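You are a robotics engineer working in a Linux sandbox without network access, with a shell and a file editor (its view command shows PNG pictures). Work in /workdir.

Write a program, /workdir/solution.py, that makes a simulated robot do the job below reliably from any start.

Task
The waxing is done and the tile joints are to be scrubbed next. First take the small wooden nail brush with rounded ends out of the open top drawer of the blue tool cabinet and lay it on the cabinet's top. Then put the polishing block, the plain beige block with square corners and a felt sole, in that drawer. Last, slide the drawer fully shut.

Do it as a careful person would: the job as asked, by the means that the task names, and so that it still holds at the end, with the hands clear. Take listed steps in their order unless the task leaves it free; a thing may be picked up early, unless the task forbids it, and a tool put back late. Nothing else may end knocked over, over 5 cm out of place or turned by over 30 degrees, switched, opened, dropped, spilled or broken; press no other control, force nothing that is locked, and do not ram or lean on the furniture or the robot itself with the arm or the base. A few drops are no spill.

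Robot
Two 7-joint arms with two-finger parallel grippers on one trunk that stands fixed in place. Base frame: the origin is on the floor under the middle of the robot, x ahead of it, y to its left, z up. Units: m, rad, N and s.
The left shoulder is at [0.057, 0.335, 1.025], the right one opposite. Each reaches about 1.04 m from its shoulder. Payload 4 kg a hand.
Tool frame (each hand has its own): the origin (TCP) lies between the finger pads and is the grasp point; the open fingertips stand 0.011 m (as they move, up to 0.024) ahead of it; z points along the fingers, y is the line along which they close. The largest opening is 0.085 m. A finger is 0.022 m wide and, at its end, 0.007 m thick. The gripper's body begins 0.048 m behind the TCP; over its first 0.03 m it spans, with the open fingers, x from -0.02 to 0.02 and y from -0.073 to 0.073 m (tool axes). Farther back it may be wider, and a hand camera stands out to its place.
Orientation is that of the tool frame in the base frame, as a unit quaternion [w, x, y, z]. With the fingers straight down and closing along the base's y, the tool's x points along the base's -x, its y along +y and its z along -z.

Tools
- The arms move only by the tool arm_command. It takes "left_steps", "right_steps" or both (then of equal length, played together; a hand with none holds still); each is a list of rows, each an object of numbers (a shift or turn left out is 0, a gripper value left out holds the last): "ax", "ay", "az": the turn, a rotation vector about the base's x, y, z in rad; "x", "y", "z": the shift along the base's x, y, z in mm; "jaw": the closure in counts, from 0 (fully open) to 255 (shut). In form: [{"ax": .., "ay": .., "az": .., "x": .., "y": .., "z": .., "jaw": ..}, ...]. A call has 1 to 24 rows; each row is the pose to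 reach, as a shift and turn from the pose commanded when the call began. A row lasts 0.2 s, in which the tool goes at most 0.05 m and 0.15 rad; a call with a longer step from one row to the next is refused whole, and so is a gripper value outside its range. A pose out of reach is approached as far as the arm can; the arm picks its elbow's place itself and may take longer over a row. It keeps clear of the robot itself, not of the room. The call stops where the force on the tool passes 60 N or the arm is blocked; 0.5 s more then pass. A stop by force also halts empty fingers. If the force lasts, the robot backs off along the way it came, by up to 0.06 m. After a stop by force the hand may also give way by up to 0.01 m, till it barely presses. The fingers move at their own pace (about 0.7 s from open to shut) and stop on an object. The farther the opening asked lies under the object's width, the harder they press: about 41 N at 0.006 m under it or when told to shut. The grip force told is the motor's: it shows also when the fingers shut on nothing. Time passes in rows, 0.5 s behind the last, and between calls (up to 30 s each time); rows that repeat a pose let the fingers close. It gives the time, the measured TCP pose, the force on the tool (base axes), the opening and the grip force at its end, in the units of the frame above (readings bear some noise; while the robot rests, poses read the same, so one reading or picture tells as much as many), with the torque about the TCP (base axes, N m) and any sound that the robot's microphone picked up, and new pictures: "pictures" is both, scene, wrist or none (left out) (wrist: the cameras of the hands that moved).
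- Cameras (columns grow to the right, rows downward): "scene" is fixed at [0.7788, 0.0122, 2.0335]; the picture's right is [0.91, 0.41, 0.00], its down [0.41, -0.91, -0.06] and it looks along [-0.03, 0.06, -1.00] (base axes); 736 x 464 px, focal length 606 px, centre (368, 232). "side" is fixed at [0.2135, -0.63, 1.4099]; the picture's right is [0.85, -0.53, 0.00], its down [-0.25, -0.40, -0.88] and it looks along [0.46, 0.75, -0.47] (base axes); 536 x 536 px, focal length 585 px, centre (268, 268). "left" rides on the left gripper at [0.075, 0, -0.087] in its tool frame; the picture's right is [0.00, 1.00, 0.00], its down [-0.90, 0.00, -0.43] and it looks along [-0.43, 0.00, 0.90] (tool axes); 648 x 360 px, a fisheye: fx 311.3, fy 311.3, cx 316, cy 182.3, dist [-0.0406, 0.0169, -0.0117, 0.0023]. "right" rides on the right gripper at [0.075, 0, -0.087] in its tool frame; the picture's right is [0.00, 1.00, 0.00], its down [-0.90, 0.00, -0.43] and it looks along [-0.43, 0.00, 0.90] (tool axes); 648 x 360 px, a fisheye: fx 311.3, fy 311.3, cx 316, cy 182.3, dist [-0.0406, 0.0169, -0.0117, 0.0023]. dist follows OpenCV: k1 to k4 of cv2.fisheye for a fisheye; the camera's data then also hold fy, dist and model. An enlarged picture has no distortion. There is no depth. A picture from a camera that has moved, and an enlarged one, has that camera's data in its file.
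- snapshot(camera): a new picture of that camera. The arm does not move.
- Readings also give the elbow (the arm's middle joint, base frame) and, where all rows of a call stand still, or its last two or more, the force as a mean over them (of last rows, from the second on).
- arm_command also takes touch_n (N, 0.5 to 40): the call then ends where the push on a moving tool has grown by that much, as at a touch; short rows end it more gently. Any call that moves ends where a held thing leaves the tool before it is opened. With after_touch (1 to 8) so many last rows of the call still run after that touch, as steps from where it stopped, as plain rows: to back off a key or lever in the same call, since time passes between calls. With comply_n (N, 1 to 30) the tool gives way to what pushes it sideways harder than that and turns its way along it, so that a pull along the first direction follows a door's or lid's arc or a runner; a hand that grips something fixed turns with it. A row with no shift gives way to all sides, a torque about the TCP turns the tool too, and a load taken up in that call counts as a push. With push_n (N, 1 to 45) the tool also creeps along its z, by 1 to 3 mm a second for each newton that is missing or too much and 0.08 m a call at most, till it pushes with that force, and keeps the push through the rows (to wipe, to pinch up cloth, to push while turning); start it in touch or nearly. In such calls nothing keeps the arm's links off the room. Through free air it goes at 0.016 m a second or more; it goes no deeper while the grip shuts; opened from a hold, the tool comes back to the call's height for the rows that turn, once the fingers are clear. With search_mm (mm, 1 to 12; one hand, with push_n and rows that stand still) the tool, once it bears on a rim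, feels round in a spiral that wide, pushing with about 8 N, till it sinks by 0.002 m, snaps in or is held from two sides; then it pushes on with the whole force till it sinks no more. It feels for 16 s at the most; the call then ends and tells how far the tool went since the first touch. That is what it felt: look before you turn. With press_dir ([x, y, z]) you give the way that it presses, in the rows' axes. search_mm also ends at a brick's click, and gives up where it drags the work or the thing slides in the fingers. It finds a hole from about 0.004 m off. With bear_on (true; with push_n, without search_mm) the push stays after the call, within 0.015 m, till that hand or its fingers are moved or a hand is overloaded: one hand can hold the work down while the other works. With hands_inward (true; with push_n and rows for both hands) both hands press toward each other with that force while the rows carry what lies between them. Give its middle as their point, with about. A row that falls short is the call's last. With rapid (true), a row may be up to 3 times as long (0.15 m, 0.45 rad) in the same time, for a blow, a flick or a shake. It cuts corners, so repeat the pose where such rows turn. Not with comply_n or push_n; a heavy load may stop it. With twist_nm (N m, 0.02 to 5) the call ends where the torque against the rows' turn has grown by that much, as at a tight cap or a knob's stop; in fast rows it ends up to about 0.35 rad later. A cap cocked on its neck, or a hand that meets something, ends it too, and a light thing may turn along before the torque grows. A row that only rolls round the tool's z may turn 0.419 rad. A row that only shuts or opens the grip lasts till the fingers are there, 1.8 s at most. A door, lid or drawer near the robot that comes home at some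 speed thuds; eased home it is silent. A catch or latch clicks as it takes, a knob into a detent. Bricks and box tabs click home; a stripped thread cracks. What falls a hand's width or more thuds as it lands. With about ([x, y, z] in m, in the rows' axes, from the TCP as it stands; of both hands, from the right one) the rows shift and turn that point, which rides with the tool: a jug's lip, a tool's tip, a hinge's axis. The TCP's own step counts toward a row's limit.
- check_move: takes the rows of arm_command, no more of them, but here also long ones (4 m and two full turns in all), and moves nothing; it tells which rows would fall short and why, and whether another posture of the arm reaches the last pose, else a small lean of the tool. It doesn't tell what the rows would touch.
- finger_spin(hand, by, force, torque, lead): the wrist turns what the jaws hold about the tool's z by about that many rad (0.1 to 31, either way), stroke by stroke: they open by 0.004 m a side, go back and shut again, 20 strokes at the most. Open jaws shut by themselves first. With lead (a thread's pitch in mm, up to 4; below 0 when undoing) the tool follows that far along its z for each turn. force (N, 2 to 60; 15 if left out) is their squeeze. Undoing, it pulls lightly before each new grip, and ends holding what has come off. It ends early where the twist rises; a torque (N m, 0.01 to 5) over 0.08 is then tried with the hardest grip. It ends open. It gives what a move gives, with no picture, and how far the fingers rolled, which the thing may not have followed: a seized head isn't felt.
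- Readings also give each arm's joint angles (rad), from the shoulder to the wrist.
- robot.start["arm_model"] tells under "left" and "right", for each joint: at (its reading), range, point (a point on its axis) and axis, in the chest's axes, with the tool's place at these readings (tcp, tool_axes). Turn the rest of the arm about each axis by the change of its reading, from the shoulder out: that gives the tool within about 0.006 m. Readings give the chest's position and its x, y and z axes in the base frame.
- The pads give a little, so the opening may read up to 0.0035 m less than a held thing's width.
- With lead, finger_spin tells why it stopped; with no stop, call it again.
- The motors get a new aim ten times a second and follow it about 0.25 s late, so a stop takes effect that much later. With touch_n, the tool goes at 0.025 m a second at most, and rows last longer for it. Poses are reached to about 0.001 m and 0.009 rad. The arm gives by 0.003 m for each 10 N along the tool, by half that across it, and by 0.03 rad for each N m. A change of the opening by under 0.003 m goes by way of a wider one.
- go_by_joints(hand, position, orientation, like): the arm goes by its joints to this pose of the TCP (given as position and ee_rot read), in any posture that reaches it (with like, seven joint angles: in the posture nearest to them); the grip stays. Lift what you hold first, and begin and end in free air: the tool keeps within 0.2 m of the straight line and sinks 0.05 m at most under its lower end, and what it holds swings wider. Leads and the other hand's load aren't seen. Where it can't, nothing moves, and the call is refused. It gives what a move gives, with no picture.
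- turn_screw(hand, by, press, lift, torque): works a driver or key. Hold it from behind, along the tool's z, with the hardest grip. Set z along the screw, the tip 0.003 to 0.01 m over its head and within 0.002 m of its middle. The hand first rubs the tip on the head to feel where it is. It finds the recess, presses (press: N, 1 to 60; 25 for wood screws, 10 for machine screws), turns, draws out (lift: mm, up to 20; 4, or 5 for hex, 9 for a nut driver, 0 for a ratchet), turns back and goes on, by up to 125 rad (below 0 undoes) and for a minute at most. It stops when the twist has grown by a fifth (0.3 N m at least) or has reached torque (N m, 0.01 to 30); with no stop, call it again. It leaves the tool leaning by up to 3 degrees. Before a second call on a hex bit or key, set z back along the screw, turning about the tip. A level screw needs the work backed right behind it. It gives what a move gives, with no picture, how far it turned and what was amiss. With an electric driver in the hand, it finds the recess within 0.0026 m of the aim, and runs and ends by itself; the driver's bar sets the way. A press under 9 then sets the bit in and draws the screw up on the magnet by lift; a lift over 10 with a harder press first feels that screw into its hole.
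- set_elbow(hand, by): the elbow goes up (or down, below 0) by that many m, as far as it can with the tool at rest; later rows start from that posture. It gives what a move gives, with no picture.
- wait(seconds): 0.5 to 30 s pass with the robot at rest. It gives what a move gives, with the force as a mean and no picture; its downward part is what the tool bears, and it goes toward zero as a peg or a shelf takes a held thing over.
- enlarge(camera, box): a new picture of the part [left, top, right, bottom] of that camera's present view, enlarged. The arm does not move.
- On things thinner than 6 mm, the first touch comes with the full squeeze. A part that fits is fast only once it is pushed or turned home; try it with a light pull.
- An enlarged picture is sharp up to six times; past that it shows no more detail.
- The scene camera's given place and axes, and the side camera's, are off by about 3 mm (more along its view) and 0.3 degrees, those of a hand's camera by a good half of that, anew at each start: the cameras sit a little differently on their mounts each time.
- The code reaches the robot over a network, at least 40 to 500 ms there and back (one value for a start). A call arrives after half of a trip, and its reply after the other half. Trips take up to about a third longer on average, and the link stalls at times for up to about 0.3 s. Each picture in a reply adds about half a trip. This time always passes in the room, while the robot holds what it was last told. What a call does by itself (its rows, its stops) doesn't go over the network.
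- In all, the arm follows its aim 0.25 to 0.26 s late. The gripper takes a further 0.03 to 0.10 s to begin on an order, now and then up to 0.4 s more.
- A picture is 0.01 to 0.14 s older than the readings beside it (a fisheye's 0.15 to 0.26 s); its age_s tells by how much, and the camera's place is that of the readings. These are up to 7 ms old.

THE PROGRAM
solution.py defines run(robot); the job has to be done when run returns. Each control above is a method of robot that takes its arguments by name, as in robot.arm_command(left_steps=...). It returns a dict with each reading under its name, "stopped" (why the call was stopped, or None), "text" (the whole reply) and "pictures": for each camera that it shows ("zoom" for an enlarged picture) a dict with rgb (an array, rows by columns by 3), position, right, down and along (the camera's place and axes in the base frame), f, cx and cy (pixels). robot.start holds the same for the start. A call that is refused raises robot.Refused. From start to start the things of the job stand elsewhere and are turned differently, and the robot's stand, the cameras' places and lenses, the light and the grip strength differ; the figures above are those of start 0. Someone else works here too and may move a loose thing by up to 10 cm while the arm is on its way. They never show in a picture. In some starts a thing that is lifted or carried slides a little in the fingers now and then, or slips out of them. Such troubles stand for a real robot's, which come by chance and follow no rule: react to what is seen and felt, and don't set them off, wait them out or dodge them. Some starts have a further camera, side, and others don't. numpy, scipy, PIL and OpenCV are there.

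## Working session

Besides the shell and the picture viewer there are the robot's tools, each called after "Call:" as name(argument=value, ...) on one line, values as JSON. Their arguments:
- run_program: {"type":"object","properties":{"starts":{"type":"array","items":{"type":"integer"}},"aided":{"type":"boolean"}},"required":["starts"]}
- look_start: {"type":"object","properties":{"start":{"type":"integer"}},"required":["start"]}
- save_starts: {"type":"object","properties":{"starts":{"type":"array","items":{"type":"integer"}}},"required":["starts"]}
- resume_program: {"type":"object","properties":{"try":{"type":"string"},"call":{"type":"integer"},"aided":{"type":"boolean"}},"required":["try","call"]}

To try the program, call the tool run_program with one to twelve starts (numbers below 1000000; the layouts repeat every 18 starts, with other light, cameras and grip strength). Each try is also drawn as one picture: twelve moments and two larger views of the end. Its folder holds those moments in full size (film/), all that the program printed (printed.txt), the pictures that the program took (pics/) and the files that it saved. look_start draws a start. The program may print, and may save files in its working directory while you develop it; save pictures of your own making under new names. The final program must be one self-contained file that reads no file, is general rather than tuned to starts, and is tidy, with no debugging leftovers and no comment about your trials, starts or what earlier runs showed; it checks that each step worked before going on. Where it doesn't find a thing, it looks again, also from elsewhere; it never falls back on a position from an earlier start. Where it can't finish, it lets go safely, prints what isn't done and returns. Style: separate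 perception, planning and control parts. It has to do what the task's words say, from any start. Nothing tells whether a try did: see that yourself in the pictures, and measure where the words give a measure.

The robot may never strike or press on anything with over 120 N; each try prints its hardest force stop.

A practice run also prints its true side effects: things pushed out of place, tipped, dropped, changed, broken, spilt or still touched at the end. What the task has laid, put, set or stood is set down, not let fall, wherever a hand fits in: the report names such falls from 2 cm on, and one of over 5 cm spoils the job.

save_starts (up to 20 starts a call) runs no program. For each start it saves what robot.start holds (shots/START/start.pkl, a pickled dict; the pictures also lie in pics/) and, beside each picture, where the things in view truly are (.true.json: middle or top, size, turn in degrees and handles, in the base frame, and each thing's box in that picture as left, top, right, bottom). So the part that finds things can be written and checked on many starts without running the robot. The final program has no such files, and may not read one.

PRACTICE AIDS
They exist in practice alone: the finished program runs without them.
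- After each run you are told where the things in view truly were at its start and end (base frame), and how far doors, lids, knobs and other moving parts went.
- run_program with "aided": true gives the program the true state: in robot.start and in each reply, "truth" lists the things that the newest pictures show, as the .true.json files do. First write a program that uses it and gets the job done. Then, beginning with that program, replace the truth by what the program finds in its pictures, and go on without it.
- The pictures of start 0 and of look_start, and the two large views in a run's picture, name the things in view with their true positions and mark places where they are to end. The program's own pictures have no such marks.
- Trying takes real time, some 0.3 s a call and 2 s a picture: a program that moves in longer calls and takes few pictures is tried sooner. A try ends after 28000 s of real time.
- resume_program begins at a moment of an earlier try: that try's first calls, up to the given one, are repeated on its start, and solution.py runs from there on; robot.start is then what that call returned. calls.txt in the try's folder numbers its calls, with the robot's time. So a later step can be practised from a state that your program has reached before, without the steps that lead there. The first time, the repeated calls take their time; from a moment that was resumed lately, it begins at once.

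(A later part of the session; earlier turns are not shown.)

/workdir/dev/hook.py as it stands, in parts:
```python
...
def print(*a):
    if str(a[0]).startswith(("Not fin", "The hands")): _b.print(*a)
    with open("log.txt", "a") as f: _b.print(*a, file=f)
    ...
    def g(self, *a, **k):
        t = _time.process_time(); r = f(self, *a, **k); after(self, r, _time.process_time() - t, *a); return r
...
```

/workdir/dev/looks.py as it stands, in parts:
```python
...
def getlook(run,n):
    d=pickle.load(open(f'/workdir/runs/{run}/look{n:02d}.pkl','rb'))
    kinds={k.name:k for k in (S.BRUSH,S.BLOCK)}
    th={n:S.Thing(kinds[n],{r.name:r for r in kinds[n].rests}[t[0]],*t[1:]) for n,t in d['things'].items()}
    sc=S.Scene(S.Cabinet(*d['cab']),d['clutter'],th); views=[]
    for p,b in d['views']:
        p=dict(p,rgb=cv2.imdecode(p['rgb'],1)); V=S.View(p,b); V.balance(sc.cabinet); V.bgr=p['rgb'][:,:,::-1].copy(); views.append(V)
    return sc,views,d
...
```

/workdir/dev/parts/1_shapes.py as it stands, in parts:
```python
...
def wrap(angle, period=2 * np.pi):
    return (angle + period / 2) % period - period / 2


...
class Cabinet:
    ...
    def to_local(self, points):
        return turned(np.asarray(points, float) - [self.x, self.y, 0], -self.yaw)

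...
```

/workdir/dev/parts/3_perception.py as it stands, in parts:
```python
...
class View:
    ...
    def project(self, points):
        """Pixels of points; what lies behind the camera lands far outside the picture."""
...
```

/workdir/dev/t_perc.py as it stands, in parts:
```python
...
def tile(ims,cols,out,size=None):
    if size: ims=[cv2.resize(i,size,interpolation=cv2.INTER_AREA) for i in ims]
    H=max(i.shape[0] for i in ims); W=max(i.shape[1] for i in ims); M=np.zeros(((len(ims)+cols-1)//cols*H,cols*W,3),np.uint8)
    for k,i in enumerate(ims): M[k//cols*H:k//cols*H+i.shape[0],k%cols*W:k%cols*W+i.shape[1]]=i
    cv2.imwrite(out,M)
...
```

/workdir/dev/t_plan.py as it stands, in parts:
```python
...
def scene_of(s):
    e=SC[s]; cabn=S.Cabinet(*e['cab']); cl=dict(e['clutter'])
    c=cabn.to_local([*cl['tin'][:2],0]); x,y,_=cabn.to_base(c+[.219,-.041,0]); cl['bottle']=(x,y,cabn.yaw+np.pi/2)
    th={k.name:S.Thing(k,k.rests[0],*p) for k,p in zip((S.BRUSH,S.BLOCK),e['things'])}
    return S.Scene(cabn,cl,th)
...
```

```bash
cd /workdir; cat dev/hook.py dev/build.sh dev/common.py dev/t_plan.py dev/looks.py; ls runs dev
```

```text
# ---- dev logging (not in the final file) ----
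import time as _time, pickle as _pickle
np.set_printoptions(precision=3, suppress=True, linewidth=200)
_S = {"truth": {}, "n": 0}
import builtins as _b
def print(*a):
    if str(a[0]).startswith(("Not fin", "The hands")): _b.print(*a)
    with open("log.txt", "a") as f: _b.print(*a, file=f)
def _loc(job, t):
    return f"{t.kind.name[:5]}/{t.rest.name} uv{job.scene.cabinet.to_local(t.foot)} yaw{np.degrees(t.yaw):.1f} q{t.quality:.2f}" + _err(t)
def _err(t):
    g = _S["truth"].get({"nail brush": "nail brush"}.get(t.kind.name, "felt polishing block"))
    if not g: return ""
    return f" ERR({1000*(t.x-g['centre'][0]):.1f},{1000*(t.y-g['centre'][1]):.1f},{np.degrees(wrap(t.yaw-np.radians(g['yaw']),np.pi)):.1f}) z{g['centre'][2]} tilt{g.get('tilt')}"
def _desc(p):
    if p is None: return "NONE"
    g = p.approach.path[-1]; pl = p.carry[-1]
    return f"{p.approach.hand} c{p.cost:.1f} yaw{np.degrees(g[3]):.0f} sk{np.degrees(wrap(g[3]-p.thing.yaw,np.pi)):.0f} t{np.degrees(g[4]):.0f} r{np.degrees(g[5]):.0f} ah{p.hold.ahead*1000:.0f} z{(g[2]-p.thing.z)*1000:.0f} o{p.hold.opening*1000:.0f} -> {pl[:4]}"
def _wrap(cls, name, after):
    f = getattr(cls, name)
    def g(self, *a, **k):
        t = _time.process_time(); r = f(self, *a, **k); after(self, r, _time.process_time() - t, *a); return r
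    setattr(cls, name, g)
def _t(job): return f"[{job.driver.reading['time_s']:.0f}]"
_wrap(Job, "update", lambda j, r, t, v: print(_t(j), f"look{_S['n']} {t:.1f}s", [_loc(j, j.scene.things[n]) for n in sorted(r)], {n: j.scene.cabinet.to_local([*p[:2], 0])[:2].round(3).tolist() + [round(float(np.degrees(wrap(p[2] - j.scene.cabinet.yaw))))] for n, p in j.scene.clutter.items() if _S.get(n) != p and not _S.update({n: p})}))
_wrap(Job, "plan", lambda j, r, t, *a: print(_t(j), f"PLAN {t:.1f}s", _desc(r[0])))
_wrap(Job, "survey", lambda j, r, t: print(_t(j), "survey", j.scene.cabinet, {c: (round(1000 * (b.x - a.x), 1), round(1000 * (b.y - a.y), 1), round(1000 * h, 1)) for c, (b, h, a) in j.corrections.items()}))
for _n in ("approach", "grasp", "carry", "set_down", "pull_drawer", "lies_at", "shut_drawer"):
    _wrap(Job, _n, lambda j, r, t, *a, _n=_n: print(_t(j), _n, "->", _desc(r) if isinstance(r, Pick) else r))
_wrap(Job, "travel", lambda j, r, t, h, q: r or print(_t(j), "TRAVEL FAILED", h, q, j.driver.joints(h)))
_wrap(Driver, "jaws", lambda d, r, t, h, o: print(f"    jaws {h} {o:.3f} -> {r} F{d.reading[h+'_force']} grip {d.reading[h+'_grip_force']}"))
_wrap(Driver, "feel", lambda d, r, t, h, g, *a: print(f"    feel {r} miss {1000*(d.pose(h)[:3]-g[:3])} F{d.reading[h+'_force']} {(d.reading['stopped'] or '').replace('the force on the tool changed by as much as was asked','touch').split(';')[0]} open {d.opening(h)} {d.reading.get('heard') or ''}"))
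_wrap(Driver, "play", lambda d, r, t, h, p: r or d.reading["stopped"] and "as much as was asked" in d.reading["stopped"] or print(f"    PLAY FAILED miss {1000*(d.pose(h)[:3]-p[-1,:3])} {d.reading['stopped']} open {d.opening(h)} q{d.joints(h)}", {k: v for k, v in d.reading.items() if "reach" in k or "short" in k}))
_wrap(Driver, "travel", lambda d, r, t, h, w: (not r or np.abs(d.joints(h) - w[-1]).max() > .1) and print(f"    travel {r} {len(w)} off {d.joints(h)-w[-1]} {d.reading['stopped']}"))
_md = measure_drawer
def measure_drawer(c, v, least=0.0):
    r = _md(c, v, least)
    if least == 0: print("    drawer", r)
    return r
def _picture(self, camera):
    if camera in HANDS: self.reading = self.robot.wait(seconds=0.5)
    o = self.robot.snapshot(camera=camera); tr = o.get("truth") or []
    _S["truth"].update({t["name"]: t for t in (tr["things"] if isinstance(tr, dict) else tr)})
    return o["pictures"][camera]
Driver.picture = _picture
_view_init = View.__init__
def _vi(self, picture, robot_balls=()):
    _view_init(self, picture, robot_balls); self.raw = (picture, np.array(robot_balls))
View.__init__ = _vi
_upd = Job.update
def _update(self, views):
    sc = self.scene; _S["n"] += 1
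    d = dict(cab=tuple(vars(sc.cabinet).values()), clutter=dict(sc.clutter), truth=dict(_S["truth"]), holding=[h.kind.name for h in self.holding.values()],
             things={n: (t.rest.name, t.x, t.y, t.z, t.yaw) for n, t in sc.things.items()}, reading={k: v for k, v in self.driver.reading.items() if k not in ("pictures", "arm_model")},
             views=[({**v.raw[0], "rgb": cv2.imencode(".png", np.asarray(v.raw[0]["rgb"]))[1], "position": v.eye, "right": v.axes[0], "down": v.axes[1], "along": v.axes[2]}, v.raw[1]) for v in views])
    _pickle.dump(d, open(f"look{_S['n']:02d}.pkl", "wb"))
    return _upd(self, views)
Job.update = _update
cd /workdir; cat dev/parts/[0-9]*.py > dev/sol.py
case "$1" in dev) ;; log) cat dev/sol.py dev/hook.py > solution.py;; *) cp dev/sol.py solution.py;; esac
import pickle, json, glob, numpy as np, cv2
def load(s):
    d=pickle.load(open(f'/workdir/shots/{s}/start.pkl','rb'))
    T={}
    for f in glob.glob(f'/workdir/shots/{s}/pics/*.true.json'):
        for t in json.load(open(f))['things']: T[t['name']]=t
    return d,T
def cab(T):
    c=np.array(T['cabinet top']['top']); a=np.radians(T['cabinet top']['yaw']+90)
    u=np.array([np.cos(a),np.sin(a),0]); v=np.array([-np.sin(a),np.cos(a),0])
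    return c,u,v,a
def proj(c,P):
    d=P-c['position']; x=d@c['right']; y=d@c['down']; z=d@c['along']
    if c.get('model')=='fisheye':
        r=np.hypot(x,y)+1e-12; t=np.arctan2(r,z); k=c['dist']; td=t*(1+k[0]*t**2+k[1]*t**4+k[2]*t**6+k[3]*t**8)
        return np.stack([c['cx']+c['f']*td*x/r,c['cy']+c['fy']*td*y/r],-1)
    z=np.maximum(z,1e-3)
    return np.stack([c['cx']+c['f']*x/z,c['cy']+c.get('fy',c['f'])*y/z],-1)
def grid(im,a0,b0,res,step,sa=1,sb=1):
    H,W=im.shape[:2]
    for k in range(-200,200):
        v=k*step; x=int(round(sa*(v-a0)/res)); y=int(round(sb*(v-b0)/res))
        if 0<=x<W: im[::4,x]=(0,255,0); cv2.putText(im,f'{v*100:.0f}',(x+1,12),0,0.4,(0,255,255),1)
        if 0<=y<H: im[y,::4]=(0,255,0); cv2.putText(im,f'{v*100:.0f}',(0,y-2),0,0.4,(0,255,255),1)
    return im
from t_perc import *
from dataclasses import replace
np.set_printoptions(precision=2)
SC=pickle.load(open('/workdir/dev/scenes.pkl','rb'))
def scene_of(s):
    e=SC[s]; cabn=S.Cabinet(*e['cab']); cl=dict(e['clutter'])
    c=cabn.to_local([*cl['tin'][:2],0]); x,y,_=cabn.to_base(c+[.219,-.041,0]); cl['bottle']=(x,y,cabn.yaw+np.pi/2)
    th={k.name:S.Thing(k,k.rests[0],*p) for k,p in zip((S.BRUSH,S.BLOCK),e['things'])}
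    return S.Scene(cabn,cl,th)
def desc(p,sc):
    if p is None: return 'NONE'
    g=p.approach.path[-1]; pl=p.carry[-1]; sk=np.degrees(S.wrap(g[3]-p.thing.yaw,np.pi))
    return f'{p.approach.hand[0]} c{p.cost:.1f} yaw{np.degrees(g[3]):.0f} sk{sk:.0f} t{np.degrees(g[4]):.0f} r{np.degrees(g[5]):.0f} ah{p.hold.ahead*1000:.0f} z{(g[2]-p.thing.z)*1000:.0f} o{p.hold.opening*1000:.0f} -> {np.round(sc.cabinet.to_local(pl[:3])[:2]*1000)} yaw{np.degrees(pl[3]):.0f} h{p.carry[1][2]:.3f} mc{p.approach.cost:.1f}'
def parked(s,sc,verbose=True):
    d,T=load(s); A=arms(d); J={h:np.array(d[h+'_joint angles']) for h in S.HANDS}; cam=np.array(d['pictures']['scene']['position'])
    for h in S.HANDS:
        P=S.Planner(h,A,J,sc); ok=False
        for q in P.parking(cam):
            w=P.transit(q)
            if w is not None: J[h]=q; ok=True; break
        if verbose: print('   park',h,ok and len(w),J[h],A[h].forward(J[h][None])[0][0])
    return A,J
if __name__=='__main__':
  for s in [int(a) for a in sys.argv[1:]] or range(18):
    sc=scene_of(s); t=time.time(); print(s); A,J=parked(s,sc)
    PL=lambda: [S.Planner(h,A,J,sc) for h in S.HANDS]
    t1=time.time(); b=S.plan_pick(PL(),sc.things[S.BLOCK.name],S.FLOOR_Z); t2=time.time()
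    print('   block',desc(b,sc),f'{t2-t1:.1f}s', b and S.Planner(b.approach.hand,A,J,sc).transit(b.approach.posture) is not None)
    r=S.plan_pick(PL(),sc.things[S.BRUSH.name],S.MAT_Z,S.swept_low(b) if b else ()); t3=time.time()
    print('   brush',desc(r,sc),f'{t3-t2:.1f}s', r and S.Planner(r.approach.hand,A,J,sc).transit(r.approach.posture) is not None)
    for name,f in (('look',lambda P:P.lookout(-.36,0,1.22,1.0)),('push',lambda P:P.push()),('pull',lambda P:P.pull(.32))):
        ms=[f(P) for P in PL()]; print('  ',name,[(m.hand,round(m.cost,2),None if m.path is None else np.round(sc.cabinet.to_local(m.path[0,:3]),2).tolist()) for m in ms],end='')
    print(f' {time.time()-t3:.1f}s')
from t_perc import *
import os
def getlook(run,n):
    d=pickle.load(open(f'/workdir/runs/{run}/look{n:02d}.pkl','rb'))
    kinds={k.name:k for k in (S.BRUSH,S.BLOCK)}
    th={n:S.Thing(kinds[n],{r.name:r for r in kinds[n].rests}[t[0]],*t[1:]) for n,t in d['things'].items()}
    sc=S.Scene(S.Cabinet(*d['cab']),d['clutter'],th); views=[]
    for p,b in d['views']:
        p=dict(p,rgb=cv2.imdecode(p['rgb'],1)); V=S.View(p,b); V.balance(sc.cabinet); V.bgr=p['rgb'][:,:,::-1].copy(); views.append(V)
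    return sc,views,d
def nlooks(run): return len(glob.glob(f'/workdir/runs/{run}/look*.pkl'))
def shown(V,boxes=(),mask=True):
    im=V.bgr.copy()
    if mask: im[V.clear<.5]=(im[V.clear<.5]*[1,.6,1]+[25,0,25]).clip(0,255)
    for b in boxes: draw(im,V,b)
    return im
if __name__=='__main__':
    ims=[]
    for n in sys.argv[2:]:
        sc,views,d=getlook(sys.argv[1],int(n))
        for V in views:
            im=shown(V,sc.loose()); cv2.putText(im,n,(5,20),0,.7,(0,255,255),2); ims.append(im)
    tile(ims,2,'dev/m0.png')
dev:
avg.py
build.sh
colours.py
common.py
geo.py
grip.py
hook.py
kin0.py
looks.py
m0.png
m1.png
m2.png
mkscenes.py
montage.py
out.txt
ov2.py
overview.py
parts
probe_base.py
scenes.pkl
sol.py
t_bottle.py
t_dims.py
t_front.py
t_hb.py
t_kin.py
t_perc.py
t_plan.py

runs:
003_start25
004_start16
005_start16
006_start4
008_start0
008_start4
009_start1
009_start2
009_start3
009_start5
009_start6
009_start7
009_start8
009_start9
```

```bash
cd /workdir; for s in 1 2 3; do echo == $s; sed "s/'polis.upright/'B/g; s/'nail .upright/'N/g; s/ z0.[0-9]* tilt0//g" runs/009_start$s/log.txt | cut -c1-260 | head -32; done; ls runs/009_start1
```

```text
== 1
[3] look1 1.8s ['N uv[-0.334  0.131  0.852] yaw142.4 q1.00 ERR(-4.1,0.0,0.4)', 'B uv[-0.013 -0.11   0.96 ] yaw64.2 q1.00 ERR(-1.9,-3.5,0.2)'] {'tin': [-0.105, 0.054, 0], 'hand brush': [-0.003, -0.253, 0], 'card': [-0.126, 0.237, 91], 'ink pad': [-0.003, 0.162,
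    travel True 1 off [ 0.136 -0.002  0.122  0.001  0.01   0.002 -0.01 ] None
[33] look2 1.5s ['N uv[-0.333  0.13   0.852] yaw143.2 q1.00 ERR(-2.5,-1.1,1.2)', 'B uv[-0.014 -0.11   0.96 ] yaw65.3 q1.00 ERR(-0.6,-0.8,1.3)'] {'tin': [-0.105, 0.054, 0], 'hand brush': [-0.005, -0.252, 0], 'card': [-0.126, 0.234, 91], 'ink pad': [-0.003, 0.16
[33] survey Cabinet(x=np.float64(0.9156898843259658), y=np.float64(0.14875039773190574), yaw=np.float64(0.0031741355484659482), out=np.float64(0.24874629105842744)) {'scene': (np.float64(-1.3), np.float64(-1.9), np.float64(5.5)), 'side': (np.float64(0.0), np.f
[36] look3 0.8s ['N uv[-0.333  0.13   0.852] yaw143.0 q1.00 ERR(-2.5,-1.1,1.0)', 'B uv[-0.014 -0.11   0.96 ] yaw65.2 q1.00 ERR(-0.6,-0.9,1.2)'] {}
[36] PLAN 1.8s left c0.8 yaw-37 sk0 t30 r0 ah4 z29 o71 -> [ 0.755  0.077  0.989 -1.145]
    jaws left 0.071 -> 0.0705 F[-0.6, -0.6, -0.8] grip 0.1
[52] look4 0.8s ['N uv[-0.333  0.131  0.852] yaw142.0 q0.99 ERR(-3.1,-0.5,-0.0)', 'B uv[-0.014 -0.11   0.96 ] yaw64.4 q1.00 ERR(-1.1,-1.3,0.4)'] {}
[57] look5 0.8s ['N uv[-0.333  0.131  0.852] yaw141.9 q1.00 ERR(-2.8,-0.2,-0.1)', 'B uv[-0.014 -0.11   0.96 ] yaw64.6 q1.00 ERR(-1.2,-1.3,0.6)'] {}
[58] approach -> left c0.8 yaw-38 sk0 t30 r0 ah4 z29 o71 -> [ 0.755  0.077  0.989 -1.145]
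    feel False miss [ 0.995  0.786 -0.236] F[0.1, -0.1, -0.3]  open 0.0705 
    jaws left 0.000 -> 0.036 F[0.0, 0.0, -0.7] grip 32.8
[63] grasp -> True
[66] look6 0.9s ['B uv[-0.014 -0.11   0.96 ] yaw64.4 q1.00 ERR(-1.2,-1.2,0.4)'] {}
    PLAY FAILED miss [-111.531  196.619  -27.408] stopped in row 1 (left hand): the held thing left the tool; the commanded pose is now the measured one open 0.0 q[-0.175  0.288 -0.045  1.803 -0.538  0.738  1.124] {}
    jaws left 0.085 -> 0.0849 F[0.4, -0.5, 0.1] grip 0.0
[72] carry -> False
[74] look7 1.3s ['B uv[-0.014 -0.11   0.96 ] yaw64.5 q1.00 ERR(-1.2,-1.3,0.5)'] {}
    travel True 1 off [ 0.126 -0.009  0.115  0.008  0.007 -0.007 -0.006] None
[80] look8 1.3s ['N uv[-0.005 -0.106  0.96 ] yaw64.0 q0.67 ERR(360.4,-175.7,-16.0) z0.869 tilt77', 'B uv[-0.013 -0.111  0.96 ] yaw63.6 q0.95 ERR(0.3,-2.1,-0.4)'] {}
[80] PLAN 0.7s NONE
Not finished, as there is no safe way to take the nail brush: the nail brush is not on the cabinet's top; the polishing block is not in the drawer; the drawer is not shut.
== 2
[4] look1 1.7s ['N uv[-0.408 -0.131  0.852] yaw152.6 q1.00 ERR(-4.9,1.6,1.6)', 'B uv[-0.073 -0.163  0.96 ] yaw128.4 q1.00 ERR(-2.8,0.9,-0.6)'] {'tin': [-0.042, 0.018, 0], 'hand brush': [-0.005, -0.253, 0], 'card': [-0.063, 0.201, 91], 'ink pad': [0.063, 0.123,
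    travel True 1 off [ 0.188 -0.004  0.169  0.004  0.016  0.    -0.016] None
    travel True 1 off [ 0.139 -0.008  0.122  0.009  0.014 -0.007 -0.01 ] None
[36] look2 1.5s ['N uv[-0.407 -0.131  0.852] yaw152.6 q0.99 ERR(-3.5,-2.4,1.6)', 'B uv[-0.074 -0.162  0.96 ] yaw128.7 q0.99 ERR(-2.7,-1.2,-0.3)'] {'tin': [-0.042, 0.021, 0], 'hand brush': [-0.009, -0.25, -1], 'card': [-0.063, 0.201, 91], 'ink pad': [0.06, 0.13
[36] survey Cabinet(x=np.float64(0.9646509766106923), y=np.float64(0.09946322949363469), yaw=np.float64(0.001201847663114973), out=np.float64(0.2477510481189317)) {'scene': (np.float64(-0.2), np.float64(3.2), np.float64(1.2)), 'side': (np.float64(4.1), np.floa
[39] look3 0.7s ['N uv[-0.407 -0.131  0.852] yaw152.7 q0.99 ERR(-3.5,-2.5,1.7)', 'B uv[-0.074 -0.161  0.96 ] yaw128.7 q0.99 ERR(-2.7,-1.1,-0.3)'] {}
[39] PLAN 3.6s right c3.0 yaw133 sk-20 t45 r-9 ah19 z31 o71 -> [0.794 0.129 0.991 0.921]
    jaws right 0.071 -> 0.07 F[-0.7, 0.7, 0.1] grip 0.1
[58] look4 0.8s ['N uv[-0.403 -0.131  0.852] yaw150.2 q0.96 ERR(0.8,-1.7,-0.8)', 'B uv[-0.073 -0.163  0.96 ] yaw128.5 q1.00 ERR(-2.5,-2.3,-0.5)'] {}
[64] look5 0.7s ['N uv[-0.404 -0.13   0.852] yaw150.8 q0.96 ERR(0.3,-1.5,-0.2)', 'B uv[-0.073 -0.163  0.96 ] yaw128.4 q1.00 ERR(-2.4,-2.2,-0.6)'] {}
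[66] approach -> right c3.0 yaw131 sk-20 t45 r-9 ah19 z31 o71 -> [0.794 0.129 0.991 0.921]
    feel False miss [ 0.353  0.186 -0.561] F[0.3, 0.7, -0.5]  open 0.07 
    jaws right 0.000 -> 0.0372 F[0.0, -0.2, 3.3] grip 35.8
[71] grasp -> True
[74] look6 0.9s ['B uv[-0.073 -0.163  0.96 ] yaw128.3 q1.00 ERR(-2.5,-2.2,-0.7)'] {}
    PLAY FAILED miss [-75.383 -44.899   4.975] stopped in row 15 (right hand): the held thing left the tool; the commanded pose is now the measured one open 0.0001 q[ 0.077  0.89  -0.564  0.918 -0.279  0.998  1.225] {}
    jaws right 0.085 -> 0.0854 F[-0.3, 0.1, -0.2] grip 0.0
[85] carry -> False
[87] look7 1.2s ['B uv[-0.073 -0.163  0.96 ] yaw128.3 q1.00 ERR(-2.5,-2.1,-0.7)'] {}
[94] look8 1.2s ['B uv[-0.074 -0.163  0.96 ] yaw129.2 q0.99 ERR(-3.0,-2.8,0.2)'] {}
[104] look9 1.1s ['B uv[-0.074 -0.16   0.96 ] yaw129.7 q1.00 ERR(-3.6,0.8,0.7)'] {}
[109] look10 1.2s ['N uv[-0.091 -0.164  0.96 ] yaw134.9 q0.66 ERR(60.7,-152.9,33.9) z0.87 tilt90', 'B uv[-0.074 -0.161  0.96 ] yaw129.2 q0.75 ERR(-2.8,-0.3,0.2)'] {'stamp': [0.126, 0.294, 38]}
[109] PLAN 0.5s NONE
Not finished, as there is no safe way to take the nail brush: the nail brush is not on the cabinet's top; the polishing block is not in the drawer; the drawer is not shut.
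== 3
[3] look1 1.3s ['N uv[-0.286 -0.019  0.852] yaw84.2 q1.00 ERR(-2.8,1.3,2.2)', 'B uv[-0.157 -0.171  0.96 ] yaw4.3 q1.00 ERR(-1.9,0.3,0.3)'] {'tin': [-0.057, 0.021, 0], 'hand brush': [-0.01, -0.248, 1], 'card': [-0.078, 0.201, 91], 'ink pad': [0.048, 0.132, 88],
    travel True 1 off [ 0.113 -0.001  0.101 -0.001  0.01   0.005 -0.01 ] None
    travel True 1 off [ 0.114 -0.001  0.099 -0.001  0.01   0.004 -0.009] None
[32] look2 1.5s ['N uv[-0.284 -0.02   0.852] yaw82.7 q1.00 ERR(-0.8,0.2,0.7)', 'B uv[-0.156 -0.171  0.96 ] yaw4.3 q1.00 ERR(-0.6,0.1,0.3)'] {'tin': [-0.054, 0.021, 0], 'hand brush': [-0.008, -0.254, -1], 'card': [-0.075, 0.201, 91], 'ink pad': [0.045, 0.129, 8
[32] survey Cabinet(x=np.float64(0.9661031693827404), y=np.float64(0.1511507254659845), yaw=np.float64(0.0016483160548168), out=np.float64(0.2463170562836639)) {'scene': (np.float64(0.3), np.float64(0.1), np.float64(6.2)), 'side': (np.float64(-0.3), np.float64
[35] look3 0.8s ['N uv[-0.284 -0.02   0.852] yaw82.7 q1.00 ERR(-0.8,0.2,0.7)', 'B uv[-0.156 -0.171  0.96 ] yaw4.3 q1.00 ERR(-0.6,0.2,0.3)'] {}
[35] PLAN 2.5s left c2.2 yaw63 sk-20 t53 r-9 ah20 z29 o71 -> [ 0.816  0.103  0.99  -0.656]
    jaws left 0.071 -> 0.0705 F[0.5, -0.5, 0.3] grip 0.0
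[54] look4 0.9s ['N uv[-0.284 -0.019  0.852] yaw82.7 q0.90 ERR(-0.4,0.8,0.7)', 'B uv[-0.156 -0.171  0.96 ] yaw4.2 q0.93 ERR(-1.0,0.3,0.2)'] {'bottle': [0.271, 0.111, -102]}
[60] look5 1.3s ['N uv[-0.283 -0.019  0.852] yaw83.1 q0.77 ERR(0.2,0.9,1.1)', 'B uv[-0.157 -0.171  0.96 ] yaw4.9 q1.00 ERR(-1.5,0.3,0.9)'] {}
[62] approach -> left c2.2 yaw63 sk-20 t53 r-9 ah20 z29 o71 -> [ 0.816  0.103  0.99  -0.656]
    feel False miss [ 1.294  0.799 -0.372] F[0.4, 0.9, 0.0]  open 0.0705 
    jaws left 0.000 -> 0.037 F[-1.0, 0.0, 2.7] grip 43.0
[67] grasp -> True
[70] look6 0.9s ['B uv[-0.157 -0.171  0.96 ] yaw4.9 q1.00 ERR(-1.4,0.4,0.9)'] {}
    feel True miss [-0.635 -0.114 12.774] F[-0.5, 0.4, 0.7] stopped in row 12 (left hand): touch open 0.0365 
    jaws left 0.071 -> 0.0712 F[0.1, 0.2, 0.1] grip 0.1
[89] set_down -> True
[89] carry -> True
[90] look7 0.7s ['N uv[-0.137 -0.058  0.96 ] yaw-37.8 q0.93 ERR(-0.1,1.2,0.2)', 'B uv[-0.155 -0.17   0.96 ] yaw4.0 q1.00 ERR(0.3,0.4,0.0)'] {}
[90] lies_at -> True
[93] look8 0.7s ['N uv[-0.137 -0.058  0.96 ] yaw-37.9 q0.91 ERR(-0.1,1.3,0.1)', 'B uv[-0.155 -0.17   0.96 ] yaw4.1 q1.00 ERR(0.3,0.5,0.1)'] {}
[93] PLAN 1.1s right c0.4 yaw-6 sk-10 t38 r0 ah5 z27 o85 -> [ 0.667 -0.032  0.879  0.465]
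[107] look9 0.7s ['N uv[-0.137 -0.058  0.96 ] yaw-37.3 q0.81 ERR(-0.2,1.4,0.7)', 'B uv[-0.155 -0.17   0.96 ] yaw4.2 q1.00 ERR(0.3,0.7,0.2)'] {}
[112] look10 1.1s ['N uv[-0.137 -0.058  0.96 ] yaw-37.3 q0.76 ERR(-0.3,1.3,0.7)', 'B uv[-0.156 -0.17   0.96 ] yaw3.9 q0.88 ERR(-0.3,0.8,-0.1)'] {}
[115] approach -> right c0.4 yaw-6 sk-10 t38 r0 ah5 z27 o85 -> [ 0.667 -0.032  0.879  0.465]
    feel False miss [ 0.257 -0.779  0.452] F[-0.3, 1.0, -0.3]  open 0.0851 
    jaws right 0.000 -> 0.0502 F[0.1, -0.1, 2.2] grip 43.8
[120] grasp -> True
[122] look11 1.0s ['N uv[-0.138 -0.058  0.96 ] yaw-37.4 q0.77 ERR(-0.4,1.3,0.6)'] {}
    PLAY FAILED miss [103.37    9.42    1.752] stopped in row 3 (right hand): the held thing left the tool; the commanded pose is now the measured one open 0.0 q[ 0.531  0.778 -0.017  0.925  0.447  0.906 -0.747] {}
    jaws right 0.085 -> 0.0851 F[0.4, 0.2, -0.4] grip 0.1
calls.txt
film.png
log.txt
look01.pkl
look02.pkl
look03.pkl
look04.pkl
look05.pkl
look06.pkl
look07.pkl
look08.pkl
printed.txt
solution.py
```

```bash
cd /workdir; cat dev/t_perc.py | head -60; sed -n 30,60p runs/009_start1/calls.txt | cut -c1-260
```

```text
import sys,time; sys.path.insert(0,'/workdir/dev')
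from common import *
import sol as S
np.set_printoptions(precision=1,suppress=True,linewidth=200)
def arms(d): return {h:S.Arm(d['arm_model'][h],d['chest position'],d['chest axes']) for h in S.HANDS}
def balls(d):
    A=arms(d); return np.vstack([A[h].balls(d[h+'_joint angles'],d[h+'_opening']) for h in S.HANDS])
def allstarts(): return sorted(int(p.split('/')[-1]) for p in glob.glob('/workdir/shots/*'))
def draw(im,V,b,col=(0,255,0)):
    t=np.linspace(0,2*np.pi,41)[:-1]+0.01; r=b.radius
    o=np.stack([np.sign(np.cos(t))*(b.half[0]-r)+r*np.cos(t),np.sign(np.sin(t))*(b.half[1]-r)+r*np.sin(t),0*t],-1)
    o=np.vstack([np.linspace(p,q,4) for p,q in zip(o,np.roll(o,-1,0))])
    for z in b.z:
        px=V.project(S.turned(o,b.yaw)+[b.x,b.y,z])
        if np.abs(px).max()<3000: cv2.polylines(im,[np.round(px*8).astype(np.int32)],True,col,1,cv2.LINE_AA,3)
def tile(ims,cols,out,size=None):
    if size: ims=[cv2.resize(i,size,interpolation=cv2.INTER_AREA) for i in ims]
    H=max(i.shape[0] for i in ims); W=max(i.shape[1] for i in ims); M=np.zeros(((len(ims)+cols-1)//cols*H,cols*W,3),np.uint8)
    for k,i in enumerate(ims): M[k//cols*H:k//cols*H+i.shape[0],k%cols*W:k%cols*W+i.shape[1]]=i
    cv2.imwrite(out,M)
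if __name__=='__main__':
  ims=[]
  for s in [int(a) for a in sys.argv[1:]] or allstarts():
    d,T=load(s); c,u,v,a=cab(T); t=time.time(); B=balls(d)
    V=S.View(d['pictures']['scene'],B); C=S.locate_cabinet([V],[S.View(d['pictures'][h],B) for h in S.HANDS])
    if C is None: print(s,'NO CABINET'); continue
    V.balance(C); C,dz,m,vis=S.fit_cabinet(C,[V]); o,pl=S.measure_drawer(C,[V],0.1)
    line=f'{s:4d} cab {1000*(C.x-c[0]):5.1f} {1000*(C.y-c[1]):5.1f} {np.degrees(S.wrap(C.yaw-a)):5.2f} m{m:.2f} dz{dz*1000:.0f} v{vis:.2f} out {C.out:.3f} {o:.3f} {pl:.2f}'
    true=S.Cabinet(c[0],c[1],a,.25); V.shift(C,dz,true); things=[]
    for k,n in((S.BRUSH,'nail brush'),(S.BLOCK,'felt polishing block')):
        th=S.search_thing(k,S.Scene(true),[V]); g=T[n]; things.append(th)
        line+=f' | {1000*(th.x-g["centre"][0]):4.1f} {1000*(th.y-g["centre"][1]):4.1f} {np.degrees(S.wrap(th.yaw-np.radians(g["yaw"]),np.pi)):4.1f} q{th.quality:.2f}' if th else ' | none'
    cl=S.find_clutter(true,[V],{},things)
    b=cl.get('bottle'); line+=f' bottle {true.to_local([b.x,b.y,0])[:2]*1000} {np.degrees(S.wrap(b.yaw-a,np.pi)):.0f}' if b else ''
    print(line,len(cl),f'{time.time()-t:.1f}s')
    im=d['pictures']['scene']['rgb'][:,:,::-1].copy()
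    for b in cl.values(): draw(im,V,b)
    P=true.to_base(S.lattice(np.arange(-.26,.3,.0017),np.arange(-.36,.36,.0017),[.96]).reshape(330,-1,3))
    im=V.sample(im,V.project(P)); cv2.putText(im,str(s),(5,20),0,.7,(0,255,255),2); ims.append(im)
  tile(ims[:16],4,'dev/m0.png')
30 52.0 s snapshot
31 54.1 s arm_command
32 55.5 s arm_command
33 55.6 s snapshot
34 56.7 s wait
35 56.8 s snapshot
36 58.5 s arm_command
37 61.3 s arm_command
38 62.9 s arm_command
39 64.2 s arm_command
40 64.3 s snapshot
41 65.5 s wait
42 65.5 s snapshot
43 67.3 s arm_command
44 68.9 s arm_command
45 69.7 s arm_command
46 70.8 s arm_command
47 72.4 s arm_command
48 72.5 s snapshot
49 73.7 s wait
50 73.8 s snapshot
51 77.5 s go_by_joints
52 79.9 s go_by_joints
53 80.0 s snapshot
54 80.2 s snapshot
```

```bash
cd /workdir; cat runs/009_start1/printed.txt; cat > dev/t_side.py <<'E'
from looks import *
ims=[]
for run,ns in (('009_start1',(5,6,7,8)),('009_start2',(7,8,9,10))):
    for n in ns:
        sc,views,d=getlook(run,n); g=d['truth']['nail brush']
        print(run,n,g)
        for V in views:
            p=V.project(np.array(g['centre']))
            r=int(0.09*V.focal[0]/np.linalg.norm(V.eye-g['centre']))
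            if not (0<p[0]<V.bgr.shape[1] and 0<p[1]<V.bgr.shape[0]): continue
            c=cv2.getRectSubPix(V.bgr,(2*r,2*r),(float(p[0]),float(p[1]))); c=cv2.resize(c,(240,240),interpolation=cv2.INTER_CUBIC)
            cv2.putText(c,f'{run[-1]}-{n}',(5,20),0,.6,(0,255,255),2); ims.append(c)
tile(ims,5,'dev/m0.png')
E
python dev/t_side.py | cut -c1-330
```

```text
Not finished, as there is no safe way to take the nail brush: the nail brush is not on the cabinet's top; the polishing block is not in the drawer; the drawer is not shut.
009_start1 5 {'name': 'nail brush', 'centre': [0.585, 0.279, 0.869], 'size': [0.095, 0.036, 0.034], 'yaw': 142.0, 'tilt': 0, 'foot_top_z': [0.852, 0.886]}
009_start1 6 {'name': 'nail brush', 'centre': [0.566, 0.288, 0.904], 'size': [0.095, 0.036, 0.034], 'yaw': 142.0, 'tilt': 0, 'foot_top_z': [0.887, 0.921]}
009_start1 7 {'name': 'nail brush', 'centre': [0.551, 0.218, 0.869], 'size': [0.095, 0.036, 0.034], 'yaw': 80.0, 'tilt': 77, 'foot_top_z': [0.848, 0.891]}
009_start1 8 {'name': 'nail brush', 'centre': [0.551, 0.218, 0.869], 'size': [0.095, 0.036, 0.034], 'yaw': 80.0, 'tilt': 77, 'foot_top_z': [0.848, 0.891]}
009_start2 7 {'name': 'nail brush', 'centre': [0.813, 0.088, 0.87], 'size': [0.095, 0.036, 0.034], 'yaw': -79.0, 'tilt': 90, 'foot_top_z': [0.852, 0.888]}
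009_start2 8 {'name': 'nail brush', 'centre': [0.813, 0.088, 0.87], 'size': [0.095, 0.036, 0.034], 'yaw': -79.0, 'tilt': 90, 'foot_top_z': [0.852, 0.888]}
009_start2 9 {'name': 'nail brush', 'centre': [0.813, 0.088, 0.87], 'size': [0.095, 0.036, 0.034], 'yaw': -79.0, 'tilt': 90, 'foot_top_z': [0.852, 0.888]}
009_start2 10 {'name': 'nail brush', 'centre': [0.813, 0.088, 0.87], 'size': [0.095, 0.036, 0.034], 'yaw': -79.0, 'tilt': 90, 'foot_top_z': [0.852, 0.888]}
```

View /workdir/dev/m0.png

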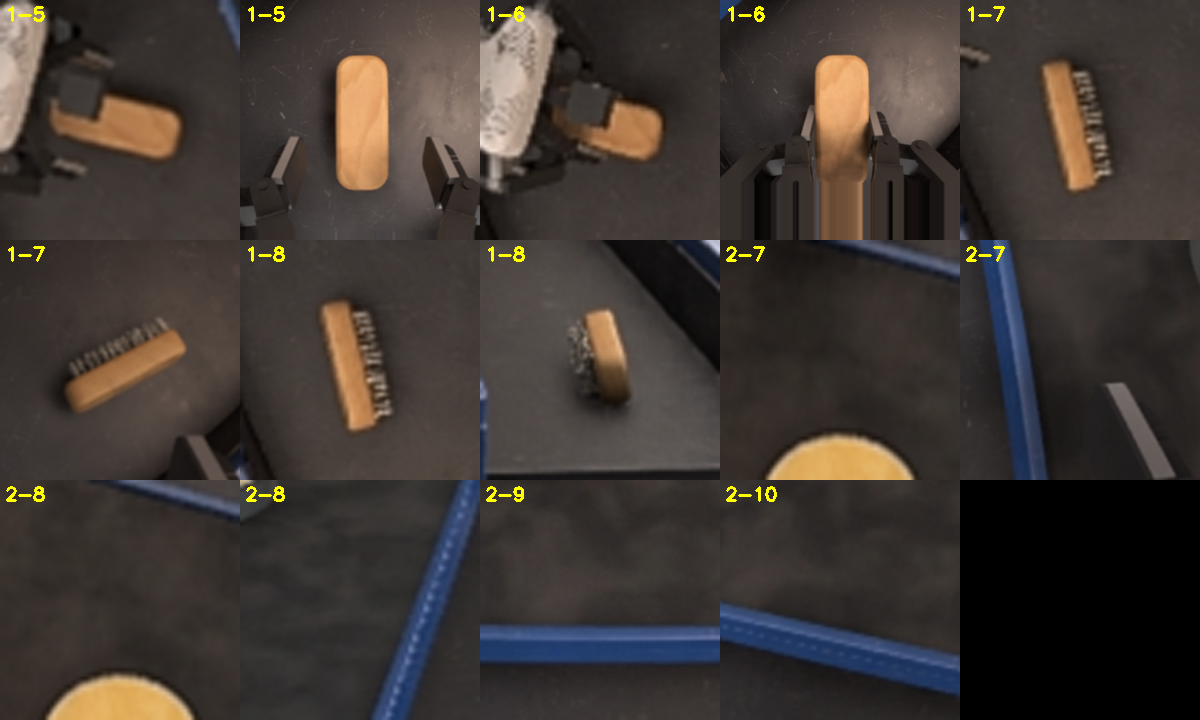

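```bash
cd /workdir; for r in 009_start8 008_start0; do echo == $r; sed "s/'polis.upright/'B/g; s/'nail .upright/'N/g; s/ z0.[0-9]* tilt0//g" runs/$r/log.txt 2>/dev/null | grep -E "look|PLAN" | cut -c1-170 | head -14; done; python - <<'E'
import sys; sys.path.insert(0,'dev')
from t_plan import *
for s in range(18):
    sc=scene_of(s); c=sc.cabinet
    print(s, f'cab {c.x:.2f} {c.y:.2f} {np.degrees(c.yaw):.0f}', [(np.round(c.to_local(t.foot)[:2],3).tolist(), round(np.degrees(S.wrap(t.yaw-c.yaw,np.pi)))) for t in sc.things.values()], 'tin',np.round(c.to_local([*sc.clutter['tin'][:2],0])[:2],3))
E
```

```text
== 009_start8
[2] look1 1.3s ['N uv[-0.34  -0.174  0.852] yaw169.1 q1.00 ERR(-0.7,-1.3,1.1)', 'B uv[-0.111 -0.145  0.96 ] yaw67.0 q1.00 ERR(0.6,-2.7,-0.0)'] {'tin': [-0.06, 0.021, 0], 
[32] look2 1.4s ['N uv[-0.338 -0.173  0.852] yaw169.5 q0.98 ERR(-3.7,-0.8,1.5)', 'B uv[-0.109 -0.142  0.96 ] yaw67.2 q0.94 ERR(-2.5,1.1,0.2)'] {'tin': [-0.057, 0.021, 0],
[35] look3 0.7s ['N uv[-0.338 -0.173  0.852] yaw169.2 q0.98 ERR(-3.4,-0.8,1.2)', 'B uv[-0.109 -0.142  0.96 ] yaw67.2 q0.94 ERR(-2.4,1.0,0.2)'] {}
[35] PLAN 1.9s left c1.1 yaw-11 sk-0 t22 r0 ah3 z29 o71 -> [ 0.753  0.208  0.989 -0.967]
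[55] look4 0.9s ['N uv[-0.338 -0.173  0.852] yaw168.9 q0.95 ERR(-3.3,-0.6,0.9)', 'B uv[-0.111 -0.145  0.96 ] yaw67.2 q0.97 ERR(-3.9,-2.1,0.2)'] {}
[60] look5 0.8s ['N uv[-0.34  -0.173  0.852] yaw167.0 q0.86 ERR(-5.7,-0.3,-1.0)', 'B uv[-0.111 -0.145  0.96 ] yaw67.1 q0.99 ERR(-3.9,-2.0,0.1)'] {}
[67] look6 0.9s ['B uv[-0.111 -0.145  0.96 ] yaw67.2 q0.97 ERR(-3.9,-2.1,0.2)'] {}
[84] look7 0.7s ['N uv[-0.158  0.1    0.96 ] yaw-55.9 q0.97 ERR(-2.1,0.8,0.1)', 'B uv[-0.111 -0.145  0.96 ] yaw67.0 q0.97 ERR(-4.0,-2.2,0.0)'] {}
[86] look8 0.7s ['N uv[-0.158  0.1    0.96 ] yaw-55.9 q0.93 ERR(-2.1,0.8,0.1)', 'B uv[-0.111 -0.145  0.96 ] yaw67.1 q0.96 ERR(-4.0,-2.2,0.1)'] {}
[86] PLAN 0.9s right c1.3 yaw47 sk-20 t30 r-9 ah4 z32 o85 -> [ 0.604 -0.007  0.884  0.545]
[100] look9 0.7s ['N uv[-0.16  0.1   0.96] yaw-55.6 q1.00 ERR(-3.3,0.2,0.4)', 'B uv[-0.109 -0.142  0.96 ] yaw67.4 q0.99 ERR(-2.8,0.5,0.4)'] {'ink pad': [0.042, 0.123, 88]
[105] look10 1.0s ['N uv[-0.159  0.1    0.96 ] yaw-55.6 q0.98 ERR(-3.1,0.2,0.4)', 'B uv[-0.071 -0.2    0.96 ] yaw67.5 q0.96 ERR(-3.1,-0.0,0.5)'] {'ink pad': [0.045, 0.135
[107] look11 0.7s ['N uv[-0.159  0.1    0.96 ] yaw-55.5 q0.98 ERR(-3.2,0.2,0.5)', 'B uv[-0.071 -0.2    0.96 ] yaw67.3 q0.98 ERR(-3.0,-0.0,0.3)'] {}
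[107] PLAN 0.4s NONE
== 008_start0
0 cab 0.92 0.10 0 [([-0.293, -0.092], -17), ([-0.07, -0.131], 75)] tin [-0.11 -0.01]
1 cab 0.92 0.15 0 [([-0.333, 0.129], -38), ([-0.015, -0.11], 64)] tin [-0.11  0.05]
2 cab 0.97 0.10 0 [([-0.407, -0.13], -29), ([-0.074, -0.161], -51)] tin [-0.04  0.02]
3 cab 0.97 0.15 0 [([-0.285, -0.019], 82), ([-0.157, -0.17], 4)] tin [-0.06  0.02]
4 cab 0.92 0.10 0 [([-0.37, 0.131], 87), ([-0.115, -0.089], 2)] tin [-0.15  0.02]
5 cab 0.92 0.10 0 [([-0.387, 0.126], 49), ([0.011, -0.107], 52)] tin [-0.11 -0.06]
6 cab 0.97 0.10 0 [([-0.411, 0.178], 54), ([-0.101, -0.179], 4)] tin [-0.11 -0.03]
7 cab 0.97 0.10 0 [([-0.274, -0.181], 8), ([-0.136, -0.166], 51)] tin [-0.05  0.02]
8 cab 0.92 0.10 0 [([-0.338, -0.172], -12), ([-0.11, -0.142], 67)] tin [-0.06  0.02]
9 cab 0.92 0.10 0 [([-0.401, -0.157], 5), ([-0.186, 0.012], -82)] tin [-0.06  0.02]
10 cab 0.86 -0.15 -45 [([-0.389, -0.175], -77), ([-0.181, -0.163], 64)] tin [-0.11 -0.05]
11 cab 0.92 0.15 0 [([-0.342, -0.123], 58), ([-0.048, -0.162], 3)] tin [-0.11 -0.06]
12 cab 0.97 0.15 0 [([-0.316, 0.11], -80), ([-0.08, -0.171], -84)] tin [-0.14  0.02]
13 cab 0.92 0.15 0 [([-0.32, -0.16], -61), ([-0.186, -0.064], -75)] tin [-0.05  0.02]
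14 cab 0.92 0.10 0 [([-0.3, 0.202], -35), ([0.026, -0.081], 3)] tin [-0.11  0.07]
15 cab 0.65 0.72 45 [([-0.357, 0.087], 52), ([-0.042, -0.159], 5)] tin [-0.11 -0.04]
16 cab 0.92 0.15 0 [([-0.268, -0.133], -23), ([-0.003, -0.162], -70)] tin [-0.17  0.02]
17 cab 0.50 -0.72 270 [([-0.28, -0.015], 39), ([0.16, -0.161], -62)] tin [-0.04  0.02]
```

```bash
cd /workdir; python dev/looks.py 009_start3 2 4; grep -o "look[0-9]* .*" runs/009_start3/log.txt | head -2 | sed 's/.*{/{/'
```

```text
{'tin': [-0.057, 0.021, 0], 'hand brush': [-0.01, -0.248, 1], 'card': [-0.078, 0.201, 91], 'ink pad': [0.048, 0.132, 88], 'stamp': [0.063, 0.249, 84]}
{'tin': [-0.054, 0.021, 0], 'hand brush': [-0.008, -0.254, -1], 'card': [-0.075, 0.201, 91], 'ink pad': [0.045, 0.129, 88], 'stamp': [0.06, 0.246, 92]}
```

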